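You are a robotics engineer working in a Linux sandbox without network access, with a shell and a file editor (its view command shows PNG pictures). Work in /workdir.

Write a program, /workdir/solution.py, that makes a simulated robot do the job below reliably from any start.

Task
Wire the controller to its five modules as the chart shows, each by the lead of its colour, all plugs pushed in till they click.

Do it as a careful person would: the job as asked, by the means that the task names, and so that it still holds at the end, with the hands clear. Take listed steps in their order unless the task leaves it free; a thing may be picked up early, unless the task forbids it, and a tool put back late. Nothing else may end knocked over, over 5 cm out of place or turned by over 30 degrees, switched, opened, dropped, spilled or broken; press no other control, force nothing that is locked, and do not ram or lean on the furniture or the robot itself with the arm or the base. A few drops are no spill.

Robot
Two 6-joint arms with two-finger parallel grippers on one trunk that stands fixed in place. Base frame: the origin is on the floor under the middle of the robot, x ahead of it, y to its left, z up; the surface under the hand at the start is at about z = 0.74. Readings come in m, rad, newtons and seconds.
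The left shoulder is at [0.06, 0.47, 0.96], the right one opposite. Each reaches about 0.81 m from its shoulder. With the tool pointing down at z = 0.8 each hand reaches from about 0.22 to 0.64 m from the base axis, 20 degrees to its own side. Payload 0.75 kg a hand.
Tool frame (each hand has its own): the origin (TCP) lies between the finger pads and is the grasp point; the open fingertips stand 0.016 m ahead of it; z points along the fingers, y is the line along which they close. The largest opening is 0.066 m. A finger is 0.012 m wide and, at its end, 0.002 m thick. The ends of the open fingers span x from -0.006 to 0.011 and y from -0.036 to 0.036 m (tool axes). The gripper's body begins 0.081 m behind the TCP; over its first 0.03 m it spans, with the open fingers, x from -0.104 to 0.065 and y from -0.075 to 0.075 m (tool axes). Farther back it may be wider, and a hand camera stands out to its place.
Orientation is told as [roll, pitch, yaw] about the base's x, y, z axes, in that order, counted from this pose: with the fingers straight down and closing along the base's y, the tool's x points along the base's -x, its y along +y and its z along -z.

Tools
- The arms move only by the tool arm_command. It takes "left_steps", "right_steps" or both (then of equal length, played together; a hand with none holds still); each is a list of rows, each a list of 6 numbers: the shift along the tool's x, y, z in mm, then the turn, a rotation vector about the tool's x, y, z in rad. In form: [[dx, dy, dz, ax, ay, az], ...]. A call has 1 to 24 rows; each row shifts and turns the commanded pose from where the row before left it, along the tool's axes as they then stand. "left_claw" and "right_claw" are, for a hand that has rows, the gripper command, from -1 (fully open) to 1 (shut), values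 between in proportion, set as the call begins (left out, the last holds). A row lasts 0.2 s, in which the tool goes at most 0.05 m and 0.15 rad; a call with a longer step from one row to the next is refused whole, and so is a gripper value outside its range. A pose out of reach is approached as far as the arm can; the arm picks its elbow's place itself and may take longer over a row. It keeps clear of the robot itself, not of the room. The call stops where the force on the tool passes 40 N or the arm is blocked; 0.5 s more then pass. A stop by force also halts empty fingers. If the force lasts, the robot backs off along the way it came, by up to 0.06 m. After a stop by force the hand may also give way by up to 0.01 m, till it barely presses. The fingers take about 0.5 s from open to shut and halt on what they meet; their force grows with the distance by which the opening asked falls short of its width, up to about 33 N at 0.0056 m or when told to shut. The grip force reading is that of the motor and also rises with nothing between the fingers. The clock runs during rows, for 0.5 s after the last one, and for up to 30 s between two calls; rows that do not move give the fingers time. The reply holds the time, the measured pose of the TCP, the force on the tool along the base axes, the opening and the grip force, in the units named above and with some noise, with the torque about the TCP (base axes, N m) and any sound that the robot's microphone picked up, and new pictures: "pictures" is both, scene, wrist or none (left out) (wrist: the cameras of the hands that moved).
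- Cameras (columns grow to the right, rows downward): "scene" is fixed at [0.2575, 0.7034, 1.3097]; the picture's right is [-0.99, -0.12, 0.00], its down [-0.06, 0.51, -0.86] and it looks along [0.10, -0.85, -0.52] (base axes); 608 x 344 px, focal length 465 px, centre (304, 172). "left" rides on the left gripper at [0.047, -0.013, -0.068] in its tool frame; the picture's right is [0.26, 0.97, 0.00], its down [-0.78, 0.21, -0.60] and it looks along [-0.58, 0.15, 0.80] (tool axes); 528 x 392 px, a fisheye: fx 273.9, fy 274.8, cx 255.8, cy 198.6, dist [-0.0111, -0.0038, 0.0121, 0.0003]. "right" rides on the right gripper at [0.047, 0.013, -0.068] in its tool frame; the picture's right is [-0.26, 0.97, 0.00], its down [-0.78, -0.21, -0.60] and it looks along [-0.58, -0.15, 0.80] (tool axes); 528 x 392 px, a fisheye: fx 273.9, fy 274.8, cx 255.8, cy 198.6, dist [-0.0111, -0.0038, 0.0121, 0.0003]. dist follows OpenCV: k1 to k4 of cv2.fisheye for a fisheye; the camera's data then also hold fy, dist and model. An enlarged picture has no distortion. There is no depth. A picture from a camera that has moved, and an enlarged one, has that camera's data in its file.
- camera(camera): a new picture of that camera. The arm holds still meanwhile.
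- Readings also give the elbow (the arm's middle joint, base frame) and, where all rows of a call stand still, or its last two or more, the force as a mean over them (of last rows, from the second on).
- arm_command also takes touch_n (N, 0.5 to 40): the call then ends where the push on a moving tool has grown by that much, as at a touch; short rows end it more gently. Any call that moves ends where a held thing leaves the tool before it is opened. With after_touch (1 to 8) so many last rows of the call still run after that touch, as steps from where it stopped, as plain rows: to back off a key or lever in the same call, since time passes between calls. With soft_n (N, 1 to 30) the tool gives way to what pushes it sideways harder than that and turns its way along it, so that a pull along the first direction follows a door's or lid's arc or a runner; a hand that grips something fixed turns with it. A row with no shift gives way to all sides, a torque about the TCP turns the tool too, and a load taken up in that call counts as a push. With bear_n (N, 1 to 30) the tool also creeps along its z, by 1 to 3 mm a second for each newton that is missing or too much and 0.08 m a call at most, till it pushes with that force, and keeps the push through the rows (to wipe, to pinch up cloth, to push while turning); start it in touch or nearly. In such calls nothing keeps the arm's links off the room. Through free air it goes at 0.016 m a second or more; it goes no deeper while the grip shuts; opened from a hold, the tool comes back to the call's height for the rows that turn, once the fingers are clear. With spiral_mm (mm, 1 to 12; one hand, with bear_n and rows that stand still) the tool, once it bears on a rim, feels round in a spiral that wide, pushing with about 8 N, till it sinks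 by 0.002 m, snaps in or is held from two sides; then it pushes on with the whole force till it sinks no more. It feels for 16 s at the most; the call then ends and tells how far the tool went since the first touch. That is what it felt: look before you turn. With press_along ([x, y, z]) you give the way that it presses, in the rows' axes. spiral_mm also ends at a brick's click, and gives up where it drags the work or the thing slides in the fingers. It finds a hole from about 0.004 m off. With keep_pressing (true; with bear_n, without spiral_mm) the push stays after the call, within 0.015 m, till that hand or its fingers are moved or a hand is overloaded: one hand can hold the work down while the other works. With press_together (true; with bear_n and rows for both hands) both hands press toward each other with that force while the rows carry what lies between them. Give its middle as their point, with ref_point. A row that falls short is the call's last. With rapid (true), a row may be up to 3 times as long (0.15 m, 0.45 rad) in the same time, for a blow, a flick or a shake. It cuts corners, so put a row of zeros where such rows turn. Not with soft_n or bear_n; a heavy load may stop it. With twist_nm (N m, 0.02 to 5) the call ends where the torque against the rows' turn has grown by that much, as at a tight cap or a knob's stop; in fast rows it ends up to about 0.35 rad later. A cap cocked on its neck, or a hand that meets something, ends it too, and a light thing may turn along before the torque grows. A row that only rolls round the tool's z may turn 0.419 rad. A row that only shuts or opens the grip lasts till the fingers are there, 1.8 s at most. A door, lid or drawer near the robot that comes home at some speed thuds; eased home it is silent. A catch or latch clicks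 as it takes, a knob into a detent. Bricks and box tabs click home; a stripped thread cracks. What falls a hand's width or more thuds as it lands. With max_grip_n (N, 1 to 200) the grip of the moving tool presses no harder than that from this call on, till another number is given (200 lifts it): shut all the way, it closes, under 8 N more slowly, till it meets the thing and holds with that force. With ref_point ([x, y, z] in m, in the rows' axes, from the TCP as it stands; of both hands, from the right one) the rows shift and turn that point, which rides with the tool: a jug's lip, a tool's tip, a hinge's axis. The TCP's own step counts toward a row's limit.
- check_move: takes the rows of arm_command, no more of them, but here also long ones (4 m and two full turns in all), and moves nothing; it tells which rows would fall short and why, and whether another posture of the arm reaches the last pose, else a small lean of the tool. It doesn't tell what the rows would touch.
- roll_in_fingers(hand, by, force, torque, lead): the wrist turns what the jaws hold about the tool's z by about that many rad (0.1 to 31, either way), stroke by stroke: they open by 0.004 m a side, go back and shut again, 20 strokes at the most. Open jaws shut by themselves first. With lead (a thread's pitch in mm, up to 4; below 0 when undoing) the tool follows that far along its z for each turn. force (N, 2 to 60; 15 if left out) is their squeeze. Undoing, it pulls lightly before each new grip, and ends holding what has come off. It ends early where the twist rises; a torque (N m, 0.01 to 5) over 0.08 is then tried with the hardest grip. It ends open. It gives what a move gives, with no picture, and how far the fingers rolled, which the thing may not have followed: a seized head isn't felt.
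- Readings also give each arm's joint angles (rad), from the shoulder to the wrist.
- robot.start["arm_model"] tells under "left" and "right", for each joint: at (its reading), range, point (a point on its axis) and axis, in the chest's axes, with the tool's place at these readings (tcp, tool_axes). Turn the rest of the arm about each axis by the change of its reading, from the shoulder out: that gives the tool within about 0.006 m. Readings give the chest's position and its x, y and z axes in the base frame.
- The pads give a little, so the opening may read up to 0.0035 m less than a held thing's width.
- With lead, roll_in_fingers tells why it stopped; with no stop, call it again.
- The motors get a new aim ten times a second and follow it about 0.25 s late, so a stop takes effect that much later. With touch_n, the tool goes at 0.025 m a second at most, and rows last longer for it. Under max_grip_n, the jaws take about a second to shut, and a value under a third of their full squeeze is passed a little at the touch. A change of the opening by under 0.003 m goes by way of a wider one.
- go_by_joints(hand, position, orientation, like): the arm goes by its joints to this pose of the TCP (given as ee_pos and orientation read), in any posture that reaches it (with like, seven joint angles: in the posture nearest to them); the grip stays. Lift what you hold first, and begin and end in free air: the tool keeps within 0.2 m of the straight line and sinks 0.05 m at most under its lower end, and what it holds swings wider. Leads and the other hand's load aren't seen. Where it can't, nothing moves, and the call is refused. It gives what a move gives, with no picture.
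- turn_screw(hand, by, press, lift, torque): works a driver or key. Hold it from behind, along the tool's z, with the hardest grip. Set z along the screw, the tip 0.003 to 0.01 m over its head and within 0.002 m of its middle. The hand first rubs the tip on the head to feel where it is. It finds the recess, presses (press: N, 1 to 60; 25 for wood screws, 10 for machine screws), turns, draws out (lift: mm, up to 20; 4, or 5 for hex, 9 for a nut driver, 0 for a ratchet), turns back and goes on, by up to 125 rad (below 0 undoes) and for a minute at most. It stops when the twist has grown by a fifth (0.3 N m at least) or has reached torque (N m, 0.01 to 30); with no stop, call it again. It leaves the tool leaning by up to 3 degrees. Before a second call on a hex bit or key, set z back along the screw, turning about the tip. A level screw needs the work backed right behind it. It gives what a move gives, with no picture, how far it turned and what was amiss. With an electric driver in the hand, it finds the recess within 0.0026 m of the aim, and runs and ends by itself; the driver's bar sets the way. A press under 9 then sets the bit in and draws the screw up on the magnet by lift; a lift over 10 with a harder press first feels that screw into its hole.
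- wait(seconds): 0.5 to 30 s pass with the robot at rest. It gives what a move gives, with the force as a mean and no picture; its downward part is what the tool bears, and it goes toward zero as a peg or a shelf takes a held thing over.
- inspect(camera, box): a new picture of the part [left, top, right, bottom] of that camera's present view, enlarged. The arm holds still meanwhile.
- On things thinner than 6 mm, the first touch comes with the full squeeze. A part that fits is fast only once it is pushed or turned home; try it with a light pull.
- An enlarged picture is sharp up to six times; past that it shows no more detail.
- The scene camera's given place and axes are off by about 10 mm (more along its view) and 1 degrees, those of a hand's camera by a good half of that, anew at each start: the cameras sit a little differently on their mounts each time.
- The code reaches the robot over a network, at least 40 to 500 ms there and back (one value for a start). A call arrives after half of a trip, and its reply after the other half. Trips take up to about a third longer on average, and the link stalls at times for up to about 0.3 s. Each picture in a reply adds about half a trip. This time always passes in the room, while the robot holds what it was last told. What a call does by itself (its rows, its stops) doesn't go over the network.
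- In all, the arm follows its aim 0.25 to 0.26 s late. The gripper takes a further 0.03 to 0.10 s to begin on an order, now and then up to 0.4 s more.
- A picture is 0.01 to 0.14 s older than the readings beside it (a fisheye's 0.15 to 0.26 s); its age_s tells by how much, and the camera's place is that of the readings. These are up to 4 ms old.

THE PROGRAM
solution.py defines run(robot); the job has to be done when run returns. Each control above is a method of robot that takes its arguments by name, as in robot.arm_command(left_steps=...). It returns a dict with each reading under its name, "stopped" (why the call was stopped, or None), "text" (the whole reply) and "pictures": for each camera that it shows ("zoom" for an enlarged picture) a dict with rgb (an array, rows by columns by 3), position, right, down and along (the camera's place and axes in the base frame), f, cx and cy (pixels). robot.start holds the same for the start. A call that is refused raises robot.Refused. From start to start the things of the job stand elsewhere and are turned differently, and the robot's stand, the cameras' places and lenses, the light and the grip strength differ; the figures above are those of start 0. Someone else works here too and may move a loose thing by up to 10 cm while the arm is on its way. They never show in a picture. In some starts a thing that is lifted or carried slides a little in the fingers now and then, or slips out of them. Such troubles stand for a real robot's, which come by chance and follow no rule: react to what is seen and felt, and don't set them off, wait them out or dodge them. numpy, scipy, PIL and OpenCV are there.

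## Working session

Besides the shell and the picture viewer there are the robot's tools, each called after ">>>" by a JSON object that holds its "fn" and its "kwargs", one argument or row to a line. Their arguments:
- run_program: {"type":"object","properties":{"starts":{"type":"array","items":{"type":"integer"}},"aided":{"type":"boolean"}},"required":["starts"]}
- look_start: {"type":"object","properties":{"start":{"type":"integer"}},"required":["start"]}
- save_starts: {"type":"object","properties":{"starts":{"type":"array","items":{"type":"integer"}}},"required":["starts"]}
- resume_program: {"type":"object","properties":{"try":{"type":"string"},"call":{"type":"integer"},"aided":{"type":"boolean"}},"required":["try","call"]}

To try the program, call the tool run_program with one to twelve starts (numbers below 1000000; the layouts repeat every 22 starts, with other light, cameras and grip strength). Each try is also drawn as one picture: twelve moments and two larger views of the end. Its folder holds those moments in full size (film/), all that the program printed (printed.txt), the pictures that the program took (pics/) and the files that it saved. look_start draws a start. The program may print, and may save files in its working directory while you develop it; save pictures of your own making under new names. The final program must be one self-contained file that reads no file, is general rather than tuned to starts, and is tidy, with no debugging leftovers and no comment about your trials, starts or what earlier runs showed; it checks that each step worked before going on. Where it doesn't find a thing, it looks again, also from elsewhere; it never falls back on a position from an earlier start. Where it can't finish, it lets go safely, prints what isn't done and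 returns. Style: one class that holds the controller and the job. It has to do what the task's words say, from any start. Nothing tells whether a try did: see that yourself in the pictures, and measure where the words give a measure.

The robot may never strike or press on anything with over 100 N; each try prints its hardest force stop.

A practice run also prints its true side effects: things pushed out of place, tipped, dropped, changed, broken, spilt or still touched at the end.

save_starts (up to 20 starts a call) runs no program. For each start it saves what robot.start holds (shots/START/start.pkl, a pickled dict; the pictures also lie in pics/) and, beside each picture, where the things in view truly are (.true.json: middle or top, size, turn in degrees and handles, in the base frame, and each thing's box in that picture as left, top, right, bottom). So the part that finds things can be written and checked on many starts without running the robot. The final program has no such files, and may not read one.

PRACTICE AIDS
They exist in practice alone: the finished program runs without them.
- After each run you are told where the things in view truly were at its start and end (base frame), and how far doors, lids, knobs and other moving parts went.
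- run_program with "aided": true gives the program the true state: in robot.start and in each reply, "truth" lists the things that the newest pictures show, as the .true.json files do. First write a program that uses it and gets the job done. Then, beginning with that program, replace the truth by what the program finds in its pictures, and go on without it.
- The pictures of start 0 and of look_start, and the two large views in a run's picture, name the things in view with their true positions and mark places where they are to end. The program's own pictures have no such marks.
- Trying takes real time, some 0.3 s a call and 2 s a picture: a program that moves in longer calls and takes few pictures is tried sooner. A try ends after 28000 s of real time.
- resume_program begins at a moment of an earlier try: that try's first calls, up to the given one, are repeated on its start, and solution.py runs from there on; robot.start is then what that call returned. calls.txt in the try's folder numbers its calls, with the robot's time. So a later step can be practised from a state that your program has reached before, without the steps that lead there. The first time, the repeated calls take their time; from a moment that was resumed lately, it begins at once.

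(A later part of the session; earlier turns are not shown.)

```bash
cd /workdir && cat src/b_vision.py
```

```text
# ---------------------------------------------------------------- pictures

def nominal_mount(name):
    side = 1 if name == "left" else -1
    along, right = unit(np.array([-0.577, 0.153 * side, 0.802])), np.array([0.256 * side, 0.967, 0])
    right = unit(right - along * (right @ along))
    return pose(np.c_[right, np.cross(along, right), along], [0.0476, -0.0127 * side, -0.0678])


def project(view, points):
    """Pixels of points in the camera's frame."""
    x, y, z = np.moveaxis(points, -1, 0)
    if view.dist is None:
        scale = 1 / np.maximum(z, 1e-3)
    else:
        radius = np.hypot(x, y) + 1e-9
        angle = np.arctan2(radius, z)
        scale = angle * np.polyval([*view.dist[::-1], 1], angle ** 2) / radius
    return np.stack([view.cx + view.f * x * scale, view.cy + view.fy * y * scale], -1)


def pixel_rays(view):
    height, width = view.rgb.shape[:2]
    u, v = np.meshgrid((np.arange(width) - view.cx) / view.f, (np.arange(height) - view.cy) / view.fy)
    if view.dist is None:
        return unit(np.dstack([u, v, np.ones_like(u)]))
    radius, angles = np.hypot(u, v) + 1e-9, np.linspace(0, 1.5, 200)
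    angle = np.interp(radius, angles * np.polyval([*view.dist[::-1], 1], angles ** 2), angles)
    return np.dstack([u / radius * np.sin(angle), v / radius * np.sin(angle), np.cos(angle)])


def sample(image, pixels):
    flat = pixels.reshape(-1, 2).astype(np.float32)
    padded = np.vstack([flat, np.zeros((-len(flat) % 1024, 2), np.float32)]).reshape(-1, 1024, 2)
    values = cv2.remap(image, padded, None, cv2.INTER_LINEAR, borderMode=cv2.BORDER_REPLICATE)
    return values.reshape(-1, *image.shape[2:])[:len(flat)].reshape(*pixels.shape[:-1], *image.shape[2:])


def visible(view, pixels, margin=2):
    size = np.array(view.rgb.shape[1::-1]) - 1
    return np.all((pixels > margin) & (pixels < size - margin), -1) & (sample(view.hidden, pixels) == 0)


def read_map(view, name, points, unseen):
    """The share of one colour class where points of the bench frame appear."""
    pixels = project(view, apply(inv(view.camera), points))
    return np.where(visible(view, pixels), sample(view.maps[name], pixels), unseen)


def edge_line(start, end, count, outward):
    """Edge samples (given in mm): each a point, a second one along the edge and a third one outward."""
    start, end = np.array(start, float), np.array(end, float)
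    points = start + np.outer((np.arange(count) + 0.5) / count, end - start)
    return np.stack([points, points + 0.2 * unit(end - start), points + 0.2 * unit(np.array(outward))], 1) * MM


def find_edges(view, samples, colours, reach):
    """Looks across each sample for the nearest strong drop of its colour: found, visible, where, normal."""
    pixels = project(view, samples)
    centre, along = pixels[:, 0], unit(pixels[:, 1] - pixels[:, 0])
    normal = np.c_[along[:, 1], -along[:, 0]]
    normal *= np.sign(((pixels[:, 2] - centre) * normal).sum(1))[:, None]
    offsets, blur = np.arange(-reach - 1, reach + 2.0), max(1.0, reach / 8)
    strip = sample(cv2.GaussianBlur(view.rgb, (0, 0), blur), centre[:, None] + offsets[:, None] * normal[:, None])
    value = (strip * colours[:, None]).sum(2)
    drop = (value[:, :-2] - value[:, 2:]) / (strip.mean((1, 2))[:, None] + 20) * blur
    peak = (drop[:, 1:-1] >= drop[:, :-2]) & (drop[:, 1:-1] >= drop[:, 2:])
    best = np.argmax(peak * drop[:, 1:-1] * np.exp(-(offsets[2:-2] / reach) ** 2), 1)
    before, top, after = (drop[np.arange(len(best)), best + k] for k in range(3))
    offset = offsets[best + 2] + 0.5 * (before - after) / np.minimum(before - 2 * top + after, -1e-6)
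    seen = visible(view, centre, reach / 2 + 2) & (samples[:, 0, 2] > 0)
    return seen & (top >= np.maximum(before, after)) & (top > 0.03), seen, centre + normal * offset[:, None], normal


def fit_edges(models, spread, reaches, sigma=1.0):
    """Fits six pose numbers, zero at first and of the given spread, to edges in pictures.

    Each model is (view, function from the numbers to edge samples in the camera's frame, edge colours).
    """
    x = np.zeros(6)
    for reach in reaches:
        edges = [find_edges(view, outline(x), colours, max(3, int(reach))) for view, outline, colours in models]
        found, seen, where, normal = (np.concatenate(part) for part in zip(*edges))

        def misses(y):
            pixels = np.concatenate([project(view, outline(y)[:, 0]) for view, outline, _ in models])
            return np.where(found, ((pixels - where) * normal).sum(1), 1e3)

        miss, step = misses(x), np.zeros(6)
        jacobian = np.stack([(misses(x + d) - miss) / 0.01 for d in np.diag(spread * 0.01)], 1)
        for scale in np.geomspace(max(reach, sigma), max(sigma, reach / 5), 6):
            weighted = jacobian.T / (2 * scale * (1 + ((miss + jacobian @ step) / scale) ** 2)) ** 2
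            information = weighted @ jacobian + np.eye(6)
            step = -np.linalg.solve(information, weighted @ miss + x / spread)
        x = x + step * spread
    on_edge = abs(miss + jacobian @ step) < 1.5 * sigma
    return Record(x=x, covariance=inv(information) * np.outer(spread, spread), on_edge=on_edge,
                  hits=on_edge.sum(), share=on_edge.sum() / max(1, seen.sum()))


# ---------------------------------------------------------------- the fingers

def finger_lines(opening, side):
    """A finger's tip edge, front edge and outer rear edge in the tool's frame (mm)."""
    w = opening / 2 / MM
    lines = [((3.5, w - 0.08, 16.09), (-2.15, w - 0.17, 15.91), 8, (0, 0, 1)),
             ((-2.15, w - 0.17, 15.91), (-13.06, w + 2.88, -14), 14, (-1, 0, 0)),
             ((7.4, w + 2.2, 16), (13.57, w + 14.99, -14), 14, (1, 0.3, 0.5))]
    flip = np.array([1, side, 1])
    return [(start * flip, end * flip, count, outward * flip) for start, end, count, outward in lines]


def fit_mount(views, mount):
    """Where the camera sits on the hand, from the fingers' outlines."""
    def model(view):
        edges = np.concatenate([edge_line(*line) for side in (-1, 1) for line in finger_lines(view.opening, side)])
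        return view, lambda x: apply(inv(nudged(mount, x)), edges), np.tile(-GREY, (len(edges), 1))

    fit = fit_edges([model(view) for view in views], np.repeat([4 * MM, 0.007], 3), (40, 30, 20, 12, 6, 4))
    fit.mount = nudged(mount, fit.x)
    return fit


def finger_mask(view, mount):
    """The pixels that show a finger or lie outside the lens's circle."""
    hidden = view.rays[..., 2] < np.cos(1.07)
    flat = view.rays[..., :2] / np.maximum(view.rays[..., 2:], 0.1)
    for side in (-1, 1):
        _, front, rear = finger_lines(view.opening, side)
        inner = rear[0] - side * 2 * Y, rear[1] - side * 11.7 * Y
        corners = apply(inv(mount), np.array([front[:2], rear[:2], inner]) * MM)
        tips, roots = np.moveaxis(corners[..., :2] / corners[..., 2:], 1, 0)
        sides = ConvexHull(np.vstack([tips, tips + 12 * (roots - tips)])).equations
        hidden |= np.all(flat @ sides[:, :2].T + sides[:, 2] < 0.007, -1)
    return hidden.astype(np.uint8)


# ---------------------------------------------------------------- the modules

def is_port(name):
    return name.startswith(("IN", "OUT"))


def face_edges():
    """Edge samples of the holes, the controller's panels and the feet, their colours, and the holes' names."""
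    parts, angles = [], (np.arange(12) + 0.5) * np.pi / 6
    radial = np.c_[0 * angles, np.cos(angles), np.sin(angles)]
    for name, y in SOCKETS.items():
        rim = socket_place(name) / MM + 3.2 * radial
        parts.append((np.stack([rim, rim + 0.2 * np.cross(X, radial), rim + 0.2 * radial], 1) * MM, -GREY, name))
        if is_port(name):
            for side, z in ((-1, 21.9), (1, 78.1)):
                parts.append((edge_line((0, y + side * 18.5, 21.9), (0, y + side * 18.5, 78.1), 7, side * Y), GREY, ""))
                parts.append((edge_line((0, y - 18.5, z), (0, y + 18.5, z), 6, side * Z), GREY, ""))
            parts.append((edge_line((0, y - 20, -0.2), (0, y + 20, -0.2), 5, -Z), -GREY, ""))
        else:
            parts.append((edge_line((0, y - 22, 1.4), (0, y + 22, 1.4), 8, -Z), (1, 0, -0.4), ""))
    samples, colours, names = zip(*parts)
    counts = [len(part) for part in samples]
    return np.concatenate(samples), np.repeat(colours, counts, 0), np.repeat(names, counts)


def fit_faces(view, camera, spread, reaches):
    """The camera's pose in the bench frame, from the edges on the modules' faces."""
    samples, colours, names = face_edges()
    model = view, lambda x: apply(inv(swung(camera, x)), samples), colours
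    fit = fit_edges([model], np.repeat(spread, 3), np.array(reaches) * view.f / 274)
    fit.camera, fit.holes = swung(camera, fit.x), Counter(names[fit.on_edge])
    return fit


def find_hole(view, name):
    """How far from its expected place on the face a socket's hole appears; None if it is not seen."""
    steps = np.arange(-17, 17.1, 0.5) * MM
    spots = steps[None, :, None] * Y + steps[:, None, None] * Z
    pixels = project(view, apply(inv(view.camera), socket_place(name) + spots))
    seen = visible(view, pixels).astype(np.float32)
    light = np.log(sample(cv2.GaussianBlur(view.rgb, (0, 0), 1.5), pixels).mean(2) + 6)
    radius, parts = norm(spots[22:-22, 22:-22], axis=2) / MM, []
    for area in (radius < 2.7, (radius > 3.8) & (radius < 5.5)):
        share, total, square = (cv2.filter2D(seen * light ** k, -1, area / area.sum()) for k in range(3))
        mean = total / (share + 1e-3)
        parts.append((share, mean, np.sqrt(np.maximum(square / (share + 1e-3) - mean ** 2, 0))))
    (inner, dark, spotted), (outer, bright, uneven) = parts
    score = (bright - dark - spotted - uneven) * ramp(np.minimum(inner, outer), 0.3, 0.6) * (norm(spots, axis=2) < 11 * MM)
    return spots[np.unravel_index(np.argmax(score), score.shape)] if score.max() > 0.35 else None


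def tones(rgb):
    """Brightness, warmth and greenness; light and colour cast only add to them."""
    red, green, blue = np.moveaxis(np.log(rgb + 6.0), -1, 0)
    return np.stack([(red + green + blue) / 3, red - blue, green - (red + blue) / 2], -1)


def search_faces(view, span):
    """Finds the row of modules by its colours, up to span to either side of where it is expected."""
    y, z = (grid.ravel() for grid in np.meshgrid(np.arange(-298, 243, 6.0), np.arange(-18, 76, 6.0)))
    paint = np.where(z[:, None] < 2, (90, 120, 150), (35, 40, 50))
    for name, middle in SOCKETS.items():
        if is_port(name):
            paint[(abs(y - middle) < 20.1) & (z > 22)] = (100, 150, 115) if name[0] == "I" else (160, 130, 100)
        else:
            paint[(abs(y - middle) < 28) & (z > 2)] = (140, 143, 145)
    points, stress = np.c_[0 * y, y, z] * MM, (0.4, 1, 2)
    image = (tones(cv2.GaussianBlur(view.rgb, (0, 0), view.f / 140)) * stress).astype(np.float32)
    slides, guesses = np.arange(-span, span, 0.006), []
    for pitch, roll in itertools.product(np.radians(np.arange(-8, 8.1, 1.6)), np.radians(np.arange(-7.5, 7.6, 3))):
        camera = swung(view.camera, np.array([0, 0, 0, roll, pitch, 0]))
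        seen = apply(inv(camera), points - slides[:, None, None] * Y)
        pixels = project(view, seen)
        weight = (visible(view, pixels) / (norm(seen, axis=-1) + 0.1) ** 2 + 1e-9)[..., None]
        a, b = ((v - (v * weight).sum(1, keepdims=True) / weight.sum(1, keepdims=True)) * np.sqrt(weight)
                for v in (sample(image, pixels), tones(paint) * stress))
        match = (a * b).sum((1, 2)) / (norm(a, axis=(1, 2)) * norm(b, axis=(1, 2)) + 1e-9)
        match *= np.minimum(1, (weight > 1e-6).sum((1, 2)) / 250)
        guesses += [(score, slide, camera) for score, slide in zip(match, slides)]
    fits = []
    while guesses and len(fits) < 4:
        _, slide, camera = max(guesses, key=lambda guess: guess[0])
        guesses = [guess for guess in guesses if abs(guess[1] - slide) > 0.013]
        fit = Record(camera=shifted(camera, slide * Y))
        for reaches in ((12, 12, 10, 8, 6), (10, 8, 6, 4), (6, 4, 3)):
            fit = fit_faces(view, fit.camera, (12 * MM, 0.05), reaches)
        fits.append(fit)
    return max(fits, key=lambda fit: fit.hits * fit.share ** 2)


# ---------------------------------------------------------------- the leads

def classify(view):
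    """Gives the view a map for the bare bench and for each lead's colour, judged against the bench."""
    rgb = cv2.GaussianBlur(view.rgb, (0, 0), max(0.7, view.f / 400))
    light, warm, green = np.moveaxis(tones(rgb), -1, 0)
    rays, eye = view.rays @ view.camera[:3, :3].T, view.camera[:3, 3]
    x, y, _ = np.moveaxis(eye + rays * eye[2] / np.maximum(-rays[..., 2:], 1e-3), -1, 0)
    shown = view.hidden == 0
    on_bench = shown & (abs(x + 0.163) < 0.158) & (abs(y + 0.04) < 0.32)
    if on_bench.sum() < 500:
        on_bench = shown
    bare = on_bench & (abs(warm - np.percentile(warm[on_bench], 25)) < 0.1)
    warm, green = warm - np.median(warm[bare]), green - np.median(green[bare])
    dull = ramp(abs(green), 0.2, 0.1)
    bench = ramp(abs(warm), 0.2, 0.1) * dull
    weight, size = cv2.erode(bench * on_bench, np.ones((3, 3))) + 1e-6 * on_bench, (int(view.f / 9) | 1,) * 2
    total, count = (cv2.blur(cv2.blur(v, size), size) for v in (light * weight, weight))
    light = light - total / (count + 1e-12)
    grey = ramp(warm, 0.08, 0.2) * ramp(warm, 0.8, 0.6) * dull
    maps = {"green": ramp(green, 0.15, 0.35) * ramp(warm, 0.7, 0.5),
            "yellow": ramp(warm, 0.6, 1.0) * ramp(green, 0, 0.15),
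            "red": ramp(warm, 0.5, 0.8) * ramp(green, -0.1, -0.25),
            "white": grey * ramp(light, 0, 0.25),
            "black": np.maximum(grey * ramp(light, -0.05, -0.35), dull * ramp(warm, 0.7, 0.5) * ramp(light, -0.6, -0.9)),
            "bench": bench}
    view.maps = {name: image.astype(np.float32) for name, image in maps.items()}
    view.bench = np.median(rgb[bare], 0)


def plug_likeness(view, colour, centres, axes):
    """How well plugs with these centres and axes match the colour maps, 1 at best."""
    facing = view.camera[:3, 3] - centres
    facing = unit(facing - axes * (facing * axes).sum(-1, keepdims=True))
    frames = np.stack([axes, np.cross(axes, facing), facing], -2)

    def share(lengths, widths, radius=0, name=colour, unseen=0.3):
        spots = [(s, t, np.sqrt(max(radius ** 2 - t * t, 0))) for s in lengths for t in widths]
        values = read_map(view, name, centres[:, None] + np.array(spots) * MM @ frames, unseen)
        return values.reshape(-1, len(lengths), len(widths))

    body = share((-13, -9, -4, 0, 4), (-5, 0, 5), 7.5, unseen=0.1).mean((1, 2))
    cone = share((-18, -21, -24, -27), (0,), 2).mean((1, 2))
    cable = share((-31, -35, -39), (-3, 0, 3)).max(2).mean(1)
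    collar = 1 - (share((9, 12), (-3, 0, 3), 7, "bench") + 0.5 * share((9, 12), (-3, 0, 3), 7)).mean((1, 2))
    beside = share((-12, -8, -4, 0, 4), (-10.5, 10.5)).mean((1, 2))
    neck = share((-21, -24, -27), (-7, 7)).mean((1, 2))
    ahead = share((29, 33, 37), (-2, 2)).mean((1, 2))
    return (3 * body + cone + cable + collar - 1.5 * beside - neck - ahead) / 6


def find_plugs(view, colour):
    """The plugs of one colour that lie on the bench in this view, scored by their colours and their outline."""
    points, eye = CELLS + PLUG_RADIUS * Z, view.camera[:3, 3]
    near = norm(points - eye, axis=-1) < 2 * eye[2]
    blobs = cv2.GaussianBlur(read_map(view, colour, points, 0) * near, (0, 0), 4.5 * MM / CELL)
    blobs *= cv2.GaussianBlur(read_map(view, "bench", points, 0.5), (0, 0), 20 * MM / CELL) > 0.2
    steps = np.arange(-4.5, 4.6, 1.5) * MM
    dx, dy, yaw = (grid.ravel() for grid in np.meshgrid(steps, steps, np.radians(np.arange(-180, 180, 10))))
    axes, guesses = np.c_[np.cos(yaw), np.sin(yaw), 0 * yaw], []
    while blobs.max() > 0.5 and len(guesses) < 24:
        peak = points[np.unravel_index(np.argmax(blobs), blobs.shape)]
        blobs[norm(points - peak, axis=-1) < 13 * MM] = 0
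        centres = peak + np.c_[dx, dy, 0 * dx] + 5 * MM * axes
        scores = plug_likeness(view, colour, centres, axes)
        best = np.argmax(scores)
        guesses.append((scores[best], lying(*centres[best, :2], yaw[best])))
    plugs = []
    for likeness, frame in guesses:
        if likeness > 0.55:
            fit = fit_plug(view, frame, colour, ON_BENCH)
            plugs.append(Record(colour=colour, frame=levelled(fit.frame), score=(likeness + fit.hits / 50) / 2))
    return distinct([plug for plug in plugs if plug.score > 0.5 and plug.frame[0, 3] < -0.006])


def distinct(plugs):
    """The plugs from best to worst, less those that overlap a better one."""
    kept, body = [], np.outer([-20, -10, 0, 10], X * MM)
    for plug in sorted(plugs, key=lambda plug: -plug.score):
        if all(norm(apply(plug.frame, body)[:, None] - apply(other.frame, body), axis=-1).min() > 10 * MM
               for other in kept):
            kept.append(plug)
    return kept


def plug_outline(plug):
    """Edge samples of a plug posed in the camera's frame, and their kinds: body, band, nose."""
    centre, axis = plug[:3, 3], plug[:3, 0]
    facing = axis * (centre @ axis) - centre
    distance, facing = max(norm(facing) / MM, 8), unit(facing)

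    def spots(s, radius, angle):
        ring = np.outer(np.cos(angle), facing) + np.outer(np.sin(angle), np.cross(axis, facing))
        return centre + (np.outer(s, axis) + np.reshape(radius, (-1, 1)) * ring) * MM

    parts = []
    for side, (ends, radii, count) in itertools.product((-1, 1), (((-12, 5), (7.3, 7.3), 9), ((-18, -24), (4, 3.1), 4))):
        s, radius = np.linspace(*ends, count), np.linspace(*radii, count)
        angle, slope = side * np.arccos(radius / distance), np.diff(radii) / np.diff(ends)
        parts.append((spots(s, radius, angle), spots(s + 0.2, radius + 0.2 * slope, angle),
                      spots(s, radius + 0.2, angle), [0] * count))
    flanks = np.outer([-1, 1], np.linspace(0, 0.45, 4)) + [[-0.45], [0.45]]
    for s, radius, angle, kind in ((6.1, 7.1, np.linspace(-1.1, 1.1, 11), 1), (14.5, 6.8, flanks.ravel(), 2),
                                   (-14.8, 6.9, np.pi + (flanks + [[-0.5], [0.5]]).ravel(), 0)):
        parts.append((spots(s, radius, angle), spots(s, radius, angle + 0.02),
                      spots(s + 0.2 * np.sign(s), radius, angle), [kind] * len(angle)))
    *points, kinds = (np.concatenate(part) for part in zip(*parts))
    return np.stack(points, 1), kinds


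def fit_plug(view, frame, colour, spread):
    """Refines a plug's pose by its outline."""
    paint, seen = np.array(PAINT[colour], float), inv(view.camera) @ frame
    body = unit(paint if colour == "black" else paint - paint.mean())
    colours = np.array([body, unit(GREY) if colour == "white" else body, unit(X - Z)]) / view.balance
    model = view, lambda x: plug_outline(nudged(seen, x))[0], colours[plug_outline(seen)[1]]
    scale = view.f * MM / norm(seen[:3, 3])
    fit = fit_edges([model], np.array(spread), scale * np.array([6, 4.5, 3.5, 2.5, 1.5, 1]), max(1, 0.3 * scale))
    fit.frame = nudged(frame, fit.x)
    return fit


def cable_over(view, frame):
    """The share of a plug's body that shows another colour than most of it."""
    s, angle = (grid.reshape(-1, 1) for grid in np.meshgrid(np.arange(-13, 4.1), np.linspace(-0.9, 0.9, 13)))
    centre, axis = (inv(view.camera) @ frame)[:3, [3, 0]].T
    facing = unit(axis * (centre @ axis) - centre)
    pixels = project(view, centre + (s * axis + 7.3 * (np.cos(angle) * facing + np.sin(angle) * np.cross(axis, facing))) * MM)
    rgb = sample(cv2.GaussianBlur(view.rgb, (0, 0), 2), pixels)[visible(view, pixels)] + 4
    usual = np.median(rgb, 0)
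    return np.mean((norm(unit(rgb) - unit(usual), axis=1) > 0.3) | (abs(np.log(rgb.sum(1) / usual.sum())) > 1.3))
```

```bash
cd /workdir && sed -n 1,420p src/c_job.py
```

```text
# ---------------------------------------------------------------- the job

class Wiring:
    """Drives the arms and works through the chart. A step that fails raises RuntimeError."""

    def __init__(self, robot):
        self.robot, start = robot, robot.start
        self.arms = [make_arm(name, start["arm_model"][name], np.array(start["chest position"]))
                     for name in ("left", "right")]
        self.seated, self.order, self.loose, self.top_view = set(), list(CHART), [], {}
        self.heard, self.setbacks = Counter(), Counter()
        self.colour, self.on_top, self.in_doubt = None, None, False
        self.read(start)

    # ---- moving

    def read(self, reply):
        for arm in self.arms:
            if f"{arm.name}_ee_pos" in reply:
                rotation = Rotation.from_euler("xyz", reply[f"{arm.name}_orientation"]).as_matrix() @ FINGERS_DOWN
                joints = np.array(reply[f"{arm.name}_joint angles"])[JOINTS]
                arm.q = inverse(arm, pose(rotation, reply[f"{arm.name}_ee_pos"]), joints)[0]
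                arm.opening = reply[f"{arm.name}_opening"]
        sounds = {sound: str(reply.get("heard")).count(sound) for sound in ("snap", "pop")}
        self.heard.update(sounds)
        self.in_doubt |= sounds["pop"] > 0
        return reply

    def command(self, arm, rows, opening=None):
        claw = {} if opening is None else {f"{arm.name}_claw": 1 - 2 * opening / FULL_OPENING}
        for first in range(0, len(rows), 24):
            reply = self.read(self.robot.arm_command(**{f"{arm.name}_steps": rows[first:first + 24]}, **claw))
            if reply["stopped"]:
                arm.aim = arm.q
                raise RuntimeError(reply["stopped"])

    def glide(self, arm, goal, pace, least=0.0, opening=None, load=0.0):
        """One straight move of the tool; each joint that has to turn first takes up its friction."""
        target, miss = inverse(arm, goal, arm.q, arm.errors)
        if miss > 3 * MM or np.any(np.clip(target, *arm.limits.T) != target):
            target = posture(arm, goal, bend=0.2)
        if target is None:
            raise RuntimeError("a pose is out of reach")
        levers = norm(forward(arm, arm.q)[1][:3], axis=0) + 0.03
        sense = np.sign(target - arm.q) * (abs(target - arm.q) * levers > least)
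        sag, band = friction(arm, arm.q)
        lead = (arm.aim - arm.q - sag) / band
        lead = np.where(sense, sense * np.clip(lead * sense, 0.9, 1.5), np.clip(lead, -1, 1))
        start = arm.aim if np.any(load) else arm.q + sag + lead * band
        sag, band = friction(arm, target)
        end = np.where(sense, target, arm.q) + sag + lead * band + load
        rows = rows_between(arm, arm.aim, start) + rows_between(arm, start, end, pace) + [STILL]
        arm.aim = end
        self.command(arm, rows, opening)

    def move(self, arm, goal, tolerance=None, opening=None):
        """Takes the tool to a pose in the bench frame; with a tolerance, slowly and till it is there."""
        if not tolerance:
            self.glide(arm, goal, STEADY if arm.opening < 0.02 else FAST, opening=opening)
            return
        for _ in range(4):
            self.glide(arm, goal, SLOW, 0.3 * tolerance, opening)
            left = gap(self.tool(arm), goal)
            if norm(left[:3]) < tolerance and norm(left[3:]) < 0.02:
                return

    def relax(self, arm):
        """Takes all push off the hand."""
        aim, arm.aim = arm.aim, arm.q + friction(arm, arm.q)[0]
        self.command(arm, rows_between(arm, aim, arm.aim, STEADY))

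    def tool(self, arm):
        return forward(arm, arm.q, arm.errors)[0]

    def rise(self, arm):
        tool = self.tool(arm)
        if tool[2, 3] < CARRY_HEIGHT - 0.02:
            self.move(arm, shifted(tool, (CARRY_HEIGHT - tool[2, 3]) * Z))

    def rest(self, arm):
        """Parks the arm high at its own side, which also makes its commanded pose exactly known."""
        if not arm.resting:
            self.rise(arm)
            place = [0.3, 0.38 * arm.side, 1.05]
            arm.aim = inverse(arm, pose(FINGERS_DOWN, place), EASY_POSTURE)[0]
            self.read(self.robot.go_by_joints(hand=arm.name, position=place, orientation=[0, 0, 0],
                                              like=np.insert(arm.aim, 2, 0).tolist()))
            arm.resting = True

    def travel(self, arm, goal, tolerance=None, opening=None):
        """Up, across and down to the goal, with the other arm out of the way."""
        for other in self.arms:
            if other is not arm:
                self.rest(other)
        arm.resting = False
        self.rise(arm)
        if goal[2, 3] < CARRY_HEIGHT - 0.02:
            self.move(arm, shifted(goal, (CARRY_HEIGHT - goal[2, 3]) * Z), opening=opening)
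        self.move(arm, goal, tolerance, opening)

    def set_fingers(self, arm, opening):
        self.command(arm, [STILL] * 4, opening)

    # ---- looking

    def look(self, arm, box=None):
        reply = self.robot.inspect(camera=arm.name, box=box) if box else self.robot.camera(camera=arm.name)
        picture = self.read(reply)["pictures"]["zoom" if box else arm.name]
        view = Record(rgb=picture["rgb"].astype(np.float32), f=picture["f"], fy=picture.get("fy", picture["f"]),
                      cx=picture["cx"], cy=picture["cy"], dist=picture.get("dist"), opening=arm.opening,
                      balance=arm.balance, camera=self.tool(arm) @ arm.mount)
        view.rays = pixel_rays(view)
        view.hidden = finger_mask(view, arm.mount)
        return view

    def learn(self, arm, fit):
        """Improves the arm's model with a sighting of the modules, if that is a clear one."""
        known = len(arm.sightings) > 3
        if fit.hits < 60 or fit.share < 0.7 or known and norm(gap(self.tool(arm) @ arm.mount, fit.camera)[:3]) > 10 * MM:
            return False
        arm.sightings = arm.sightings[-19:] + [(arm.q, fit.camera, fit.covariance)]
        arm.errors = estimate_errors(arm)
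        return True

    def calibrate(self, arm):
        """Finds the camera's place on the hand, then the hand's place before the modules."""
        fits = []
        for x, y in ((0.3, 0.12), (0.34, 0.04), (0.3, 0.2)):
            self.travel(arm, pose(FINGERS_DOWN, arm.errors[9:] + [x, y * arm.side, 0.92]), opening=FULL_OPENING)
            views = [self.look(arm, [110, 10, 430, 330])]
            self.set_fingers(arm, FULL_OPENING / 2)
            views.append(self.look(arm, [150, 50, 390, 290]))
            for view in views:
                view.hidden[:] = 0
            fits.append(fit_mount(views, arm.mount))
            if fits[-1].share > 0.75:
                break
        arm.mount = max(fits, key=lambda fit: fit.hits).mount
        for x, y, z in ((0.33, 0.08, 0.88), (0.36, 0, 0.86), (0.3, 0.15, 0.9), (0.36, 0.12, 0.92)):
            place = arm.errors[9:] + [x, y + 0.03 * (arm.side - 1), z]
            self.travel(arm, pose(tilted(35), place), opening=FULL_OPENING)
            fit = search_faces(self.look(arm), 0.16)
            if fit.hits > 110 and fit.share > 0.8 and self.learn(arm, fit):
                return
        raise RuntimeError("the modules were not found")

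    def sight(self, arm):
        """A picture whose camera pose is corrected by the modules in it, where they show clearly."""
        view = self.look(arm)
        fit = fit_faces(view, view.camera, (8 * MM, 0.03), (12, 10, 8, 6, 4, 3))
        if fit.share < 0.7:
            fit = search_faces(view, 0.02)
        if self.learn(arm, fit):
            view.camera = fit.camera
        return view

    def nearer_arm(self, y):
        return self.arms[int(y < self.arms[0].errors[10])]

    def survey(self):
        """Looks along the whole bench for the loose plugs and for free room; from other places after a setback."""
        x, aside = ((-0.21, 0), (-0.24, 0.045), (-0.18, -0.045))[self.setbacks[self.colour] % 3]
        found, nearest = [], np.full(CELLS.shape[:2], np.inf)
        self.top_view = dict.fromkeys(["bench", *CHART], 0)
        for y in np.add(STATIONS[::-1] if self.arms[0].resting else STATIONS, aside):
            arm = self.nearer_arm(y)
            self.travel(arm, pose(tilted(-3), [x, y, 0.2]), opening=FULL_OPENING)
            view = self.sight(arm)
            classify(view)
            arm.balance = view.bench / view.bench.mean()
            found += [plug for colour in CHART if self.open_sockets(colour) for plug in find_plugs(view, colour)]
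            maps = {name: read_map(view, name, CELLS + 2 * MM * Z, -1) for name in self.top_view}
            distance = np.where(maps["bench"] < 0, np.inf, norm(CELLS - view.camera[:3, 3], axis=-1))
            self.top_view = {name: np.where(distance < nearest, maps[name], self.top_view[name]) for name in maps}
            nearest = np.minimum(distance, nearest)
        self.loose = []
        for colour in CHART:
            plugs = distinct([plug for plug in found if plug.colour == colour])[:len(self.open_sockets(colour))]
            self.loose += [plug for plug in plugs if plug.score > 0.72] or plugs

    def check_sockets(self):
        """Strikes off the plugs that have come out; gives those that sit in their socket without being home."""
        names, plugs = sorted(SOCKETS, key=SOCKETS.get), {}
        for pair in zip(names[::2], names[1::2]):
            y = np.mean([SOCKETS[name] for name in pair]) * MM
            arm = self.nearer_arm(y)
            self.travel(arm, pose(tilted(10), [-0.1, y - 0.01 * arm.side, 0.1]), opening=FULL_OPENING)
            camera = self.sight(arm).camera
            view = self.look(arm, HOVER_BOX)
            view.camera = camera
            for colour, name in itertools.product(CHART, pair):
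                if name in CHART[colour]:
                    fit = max((fit_plug(view, at_socket(name, out * MM), colour, IN_SOCKET) for out in (-10, -6, -2)),
                              key=lambda fit: fit.hits)
                    there = find_hole(view, name) is None
                    out = apply(fit.frame, PIN_TIP - PIN_LENGTH * X) @ -X if fit.share > 0.5 else 3 * MM
                    plugs[name] = Record(colour=colour, frame=levelled(fit.frame), out=out, there=there, share=fit.share)
        self.seated = {name for name in self.seated if plugs[name].there and plugs[name].out < 4 * MM}
        while len(self.seated) > max(0, self.heard["snap"] - self.heard["pop"]):
            self.seated.remove(max(self.seated, key=lambda name: plugs[name].out))
        return [(plug, name) for name, plug in plugs.items() if plug.there and plug.share > 0.5 and name not in self.seated]

    def open_sockets(self, colour):
        return [name for name in CHART[colour] if name not in self.seated]

    def look_at_grip(self, arm):
        """Measures where the held plug sits in the fingers; gives the picture, with the plug masked out."""
        view, tool = self.look(arm, GRIP_BOX), self.tool(arm)
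        guesses = ((0, 0, 0), (4, 0, 0), (-4, 0, 0), (0, -5, 0), (0, 0, 0.25), (0, 0, -0.25))
        fits = [fit_plug(view, nudged(tool @ arm.held, np.array([x * MM, 0, z * MM, 0, pitch, 0])), arm.plug.colour, IN_HAND)
                for x, z, pitch in guesses]
        best = max(fits, key=lambda fit: fit.hits + 2 * (fit is fits[0]))
        if arm.opening < 0.009 or best.hits < 12 or best.share < 0.52:
            raise RuntimeError("the plug does not sit in the fingers as it should")
        arm.held = inv(tool) @ best.frame
        if cable_over(view, best.frame) > 0.08:
            raise RuntimeError("a cable has caught on the plug")
        outline = project(view, plug_outline(inv(view.camera) @ best.frame)[0][:, 0])
        cv2.fillConvexPoly(view.hidden, cv2.convexHull(outline.astype(np.int32)), 1)
        return view

    # ---- handling a plug

    def hover(self, arm, plug, grip):
        """Brings the open fingers over a plug, following it if it lies elsewhere now; gives its pose."""
        frame = plug.frame
        self.travel(arm, shifted(frame, HOVER * Z) @ inv(grip), opening=GRIP_OPENING)
        for _ in range(3 if frame[2, 3] < SOCKET_HEIGHT / 2 else 0):
            view = self.look(arm, HOVER_BOX)
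            classify(view)
            found = [other.frame for other in find_plugs(view, plug.colour)]
            if not found:
                raise RuntimeError("the plug is not where it was seen")
            seen = min(found, key=lambda other: norm(gap(other, frame) * [1, 1, 0, 0, 0, 0.02]))
            off, frame = gap(frame, seen), seen
            if norm(off[:2]) < 0.015 and abs(off[5]) < 0.4:
                break
            self.approach(arm, frame, grip, HOVER)
        return frame

    def approach(self, arm, frame, grip, height, tolerance=None):
        if not self.can_hold(arm, frame, grip, bend=0.4):
            raise RuntimeError("the plug is out of reach")
        self.move(arm, shifted(frame, height * Z) @ inv(grip), tolerance)

    def back_out(self, arm, frame, distance):
        """Draws what is gripped backward along the plug's line, out from under whatever lies across its nose."""
        grip = inv(self.tool(arm)) @ frame
        for part in (1, 0.6, 0.3):
            back = shifted(frame, -part * distance * frame[:3, 0])
            if back[0, 3] > -0.3 and -0.33 < back[1, 3] < 0.27 and self.can_hold(arm, back, grip, bend=0.4):
                self.glide(arm, shifted(back, MM * Z) @ inv(grip), 2 * SLOW)
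                return

    def pick(self, arm, plug, grip):
        """Grips a plug by its body and lifts it."""
        frame = self.hover(arm, plug, grip)
        self.approach(arm, frame, grip, 13 * MM, 2 * MM)
        fit = fit_plug(self.look(arm, GRIP_BOX), frame, plug.colour, ON_BENCH)
        if fit.share > 0.5:
            frame = levelled(fit.frame)
        self.approach(arm, frame, grip, 0, 1.5 * MM)
        self.set_fingers(arm, 0)
        self.back_out(arm, frame, 0.03)
        if not 0.011 < arm.opening < 0.0155:
            raise RuntimeError("the fingers did not close on the plug alone")
        arm.plug, arm.held = plug, grip
        self.rise(arm)
        self.look_at_grip(arm)

    def pull_out(self, plug):
        """Draws a plug that cannot be picked up into the open, by the cone behind its body."""
        ways = self.grips(plug.frame, (20, 35, 0, 50, -20), CONE)
        if not ways:
            raise RuntimeError("the plug is out of reach")
        arm, grip = ways[0]
        frame = self.hover(arm, plug, grip)
        self.approach(arm, frame, grip, 0, 2 * MM)
        self.set_fingers(arm, 0)
        self.back_out(arm, frame, 0.05)
        self.let_go(arm)

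    def draw_clear(self, arm, plug, landing):
        """Lifts the held plug till its lead hangs free of all others, then lets the far plug down on the landing."""
        middle = np.mean([plug.frame[:3, 3], *self.partner(plug)], 0) - 0.1 * plug.frame[:3, 0]
        foot, end = np.array([np.clip(middle[0], -0.24, -0.15), middle[1], 0]), landing[:3, 3] * [1, 1, 0]
        way = [foot + height * Z for height in np.linspace(0.18, HANGING_HEIGHT, 4)]
        way += [end - back * landing[:3, 0] + height * Z for back, height in ((0, HANGING_HEIGHT), (0, 0.47), (0.16, 0.31))]
        for place in way:
            tool = aloft(arm, place)
            if tool is None:
                raise RuntimeError("the lead cannot be lifted clear")
            self.move(arm, tool)
        self.on_top = plug.colour

    def lay_down(self, arm, spot):
        """Comes down along the plug's own line, so that the cable trails behind it."""
        above = shifted(spot, 0.07 * Z - 0.035 * spot[:3, 0])
        self.travel(arm, (above if self.can_hold(arm, above, arm.held, 0.3) else shifted(spot, 0.07 * Z)) @ inv(arm.held))
        self.move(arm, shifted(spot, 1.5 * MM * Z) @ inv(arm.held), 3 * MM)
        self.let_go(arm)

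    def let_go(self, arm):
        arm.plug = None
        self.set_fingers(arm, GRIP_OPENING)
        self.rise(arm)

    def insert(self, arm, name):
        """Lines the held plug up by sight and pushes it in till it clicks."""
        roll = self.roll_for(arm, name, arm.held)
        if roll is None:
            raise RuntimeError("the socket is out of reach with this grip")
        correction = self.find_socket(arm, name, roll)
        for aside, above in ((0.3, 0), (0.3, 0), (0.3, 1.2), (0.3, -1.2), (-1.2, 0), (1.8, 0)):
            goal = shifted(at_socket(name, 4 * MM, roll), np.array([0, aside * arm.side, above]) * MM)
            correction = self.line_up(arm, name, goal, correction)
            lined_up = correction @ goal @ inv(arm.held)
            if self.push(arm, lined_up):
                self.seated.add(name)
                arm.plug = None
                self.set_fingers(arm, GRIP_OPENING)
                self.glide(arm, shifted(self.tool(arm), turn(roll * X) @ [-4 * MM, 0, 0.03]), 2 * SLOW)
                return
            self.glide(arm, shifted(lined_up, -8 * MM * X), SLOW)
        raise RuntimeError("the plug did not click")

    def find_socket(self, arm, name, roll):
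        """Looks for the hole past the held plug; gives the correction from true places to the arm's own reckoning."""
        self.travel(arm, shifted(at_socket(name, 0.02, roll), -3 * MM * arm.side * Y) @ inv(arm.held))
        camera = self.sight(arm).camera
        correction = self.tool(arm) @ arm.mount @ inv(camera)
        for aside, above in ((-6, -5), (4, -5), (-3, 6), (-3, 0)):
            better = self.measure_socket(arm, name, correction)
            if better is not None:
                return better
            offset = np.array([0, aside * arm.side, above]) * MM
            self.move(arm, correction @ shifted(at_socket(name, 0.015, roll), offset) @ inv(arm.held))
        raise RuntimeError("the socket is not in sight")

    def measure_socket(self, arm, name, correction):
        view = self.look_at_grip(arm)
        reckoned, view.camera = view.camera, inv(correction) @ view.camera
        offset = find_hole(view, name)
        if offset is None:
            return None
        fit = fit_faces(view, shifted(view.camera, -offset), (1.5 * MM, 0.006), (3, 2))
        return reckoned @ inv(fit.camera) if fit.holes[name] >= 5 else None

    def line_up(self, arm, name, goal, correction):
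        """Brings the held plug to the goal, looking again after each move; gives the newest correction."""
        for _ in range(4):
            self.move(arm, correction @ goal @ inv(arm.held), 1 * MM)
            better = self.measure_socket(arm, name, correction)
            correction = correction if better is None else better
            plug = inv(correction) @ self.tool(arm) @ arm.held
            off = apply(plug, PIN_TIP) - apply(goal, PIN_TIP)
            if abs(off[0]) < 2.5 * MM and norm(off[1:]) < 1.2 * MM and norm(gap(plug, goal)[3:]) < 0.05:
                return correction
        if norm(off[1:]) > 3 * MM:
            raise RuntimeError("something holds the plug back")
        return correction

    def push(self, arm, lined_up):
        """Enters the hole and presses harder step by step while the plug goes in; tells whether it clicked."""
        snaps, tip = self.heard["snap"], apply(arm.held, PIN_TIP)
        wrench = np.r_[X, np.cross(lined_up[:3, :3] @ tip, X)]
        yielding = forward(arm, arm.q)[1].T @ wrench / STIFFNESS
        for _ in range(3):
            self.glide(arm, shifted(lined_up, 8 * MM * X), SLOW / 2)
            entry = apply(self.tool(arm), tip) - apply(lined_up, tip)
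            if norm(entry[1:]) < 1 * MM:
                break
        for depth, force in ((9, 4), (11, 10), (11, 16), (11, 22)):
            load = np.clip(force * yielding * [0.5, 1, 1, 1, 1, 1], -0.1, 0.1)
            load[0] = np.clip(load[0], -0.06, 0.06)
            self.glide(arm, shifted(lined_up, (4 + depth) * MM * X), 2 * SLOW, load=load)
            way = apply(self.tool(arm), tip) - apply(lined_up, tip)
            on_the_face = force >= 10 and way[0] - entry[0] < 3 * MM
            if self.heard["snap"] > snaps or on_the_face or norm(way[1:]) > 4.5 * MM:
                break
        self.relax(arm)
        return self.heard["snap"] > snaps

    # ---- planning

    def can_hold(self, arm, frame, grip, bend=0.65):
        """Whether the hand can come down to this plug and lift it."""
        tool = frame @ inv(grip)
        return (all(hand_is_clear(shifted(tool, height * Z), self.seated) for height in (0, 0.015, 0.03))
                and all(posture(arm, shifted(tool, height * Z), bend) is not None
                        for height in (0, CARRY_HEIGHT - tool[2, 3])))

    def roll_for(self, arm, name, grip):
        """The least lean to the arm's own side with which it reaches a socket, if any."""
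        rolls = np.radians([0, -12, -24]) * arm.side
        return next((roll for roll in rolls if self.can_hold(arm, at_socket(name, -PIN_LENGTH, roll), grip)), None)

    def grips(self, frame, tilts, along=BODY):
        arms = sorted(self.arms, key=lambda arm: arm is not self.nearer_arm(frame[1, 3]))
        ways = [(arm, grip_frame(tilt, along)) for tilt in tilts for arm in arms]
        return [(arm, grip) for arm, grip in ways if self.can_hold(arm, frame, grip)]

    def partner(self, plug):
        """Where the other end of a plug's lead is, as a list of one place or none."""
        return ([socket_place(name) for name in CHART[plug.colour] if name in self.seated]
                + [other.frame[:3, 3] for other in self.loose if other.colour == plug.colour and other is not plug])[:1]

    def spots(self, colour, name, partner, cost):
        """Places to lay a plug, best first: cheap, roomy, near its partner and on the way to its socket."""
        points = SPOTS[:, None] + PLUG_LINE[:, :1] * SPOT_AXES[:, None]
        bare = (self.top_view["bench"] > 0.4) | (cv2.dilate(self.top_view[colour], np.ones((3, 3))) > 0.3)
        room = cv2.distanceTransform(bare.astype(np.uint8), cv2.DIST_L2, 3) * CELL
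        cost += 0.1 * ramp(sample(room, (points[:, 1:-1, 1::-1] - CELLS[0, 0, 1::-1]) / CELL).min(1), 0.03, 0.002)
        for other in self.loose:
            if other.colour != colour:
                distance = norm(points[:, :, None, :2] - apply(other.frame, PLUG_LINE)[:, :2], axis=-1).min((1, 2))
                cost += 0.3 * ramp(distance, 0.04, 0.016)
        for place in partner:
```

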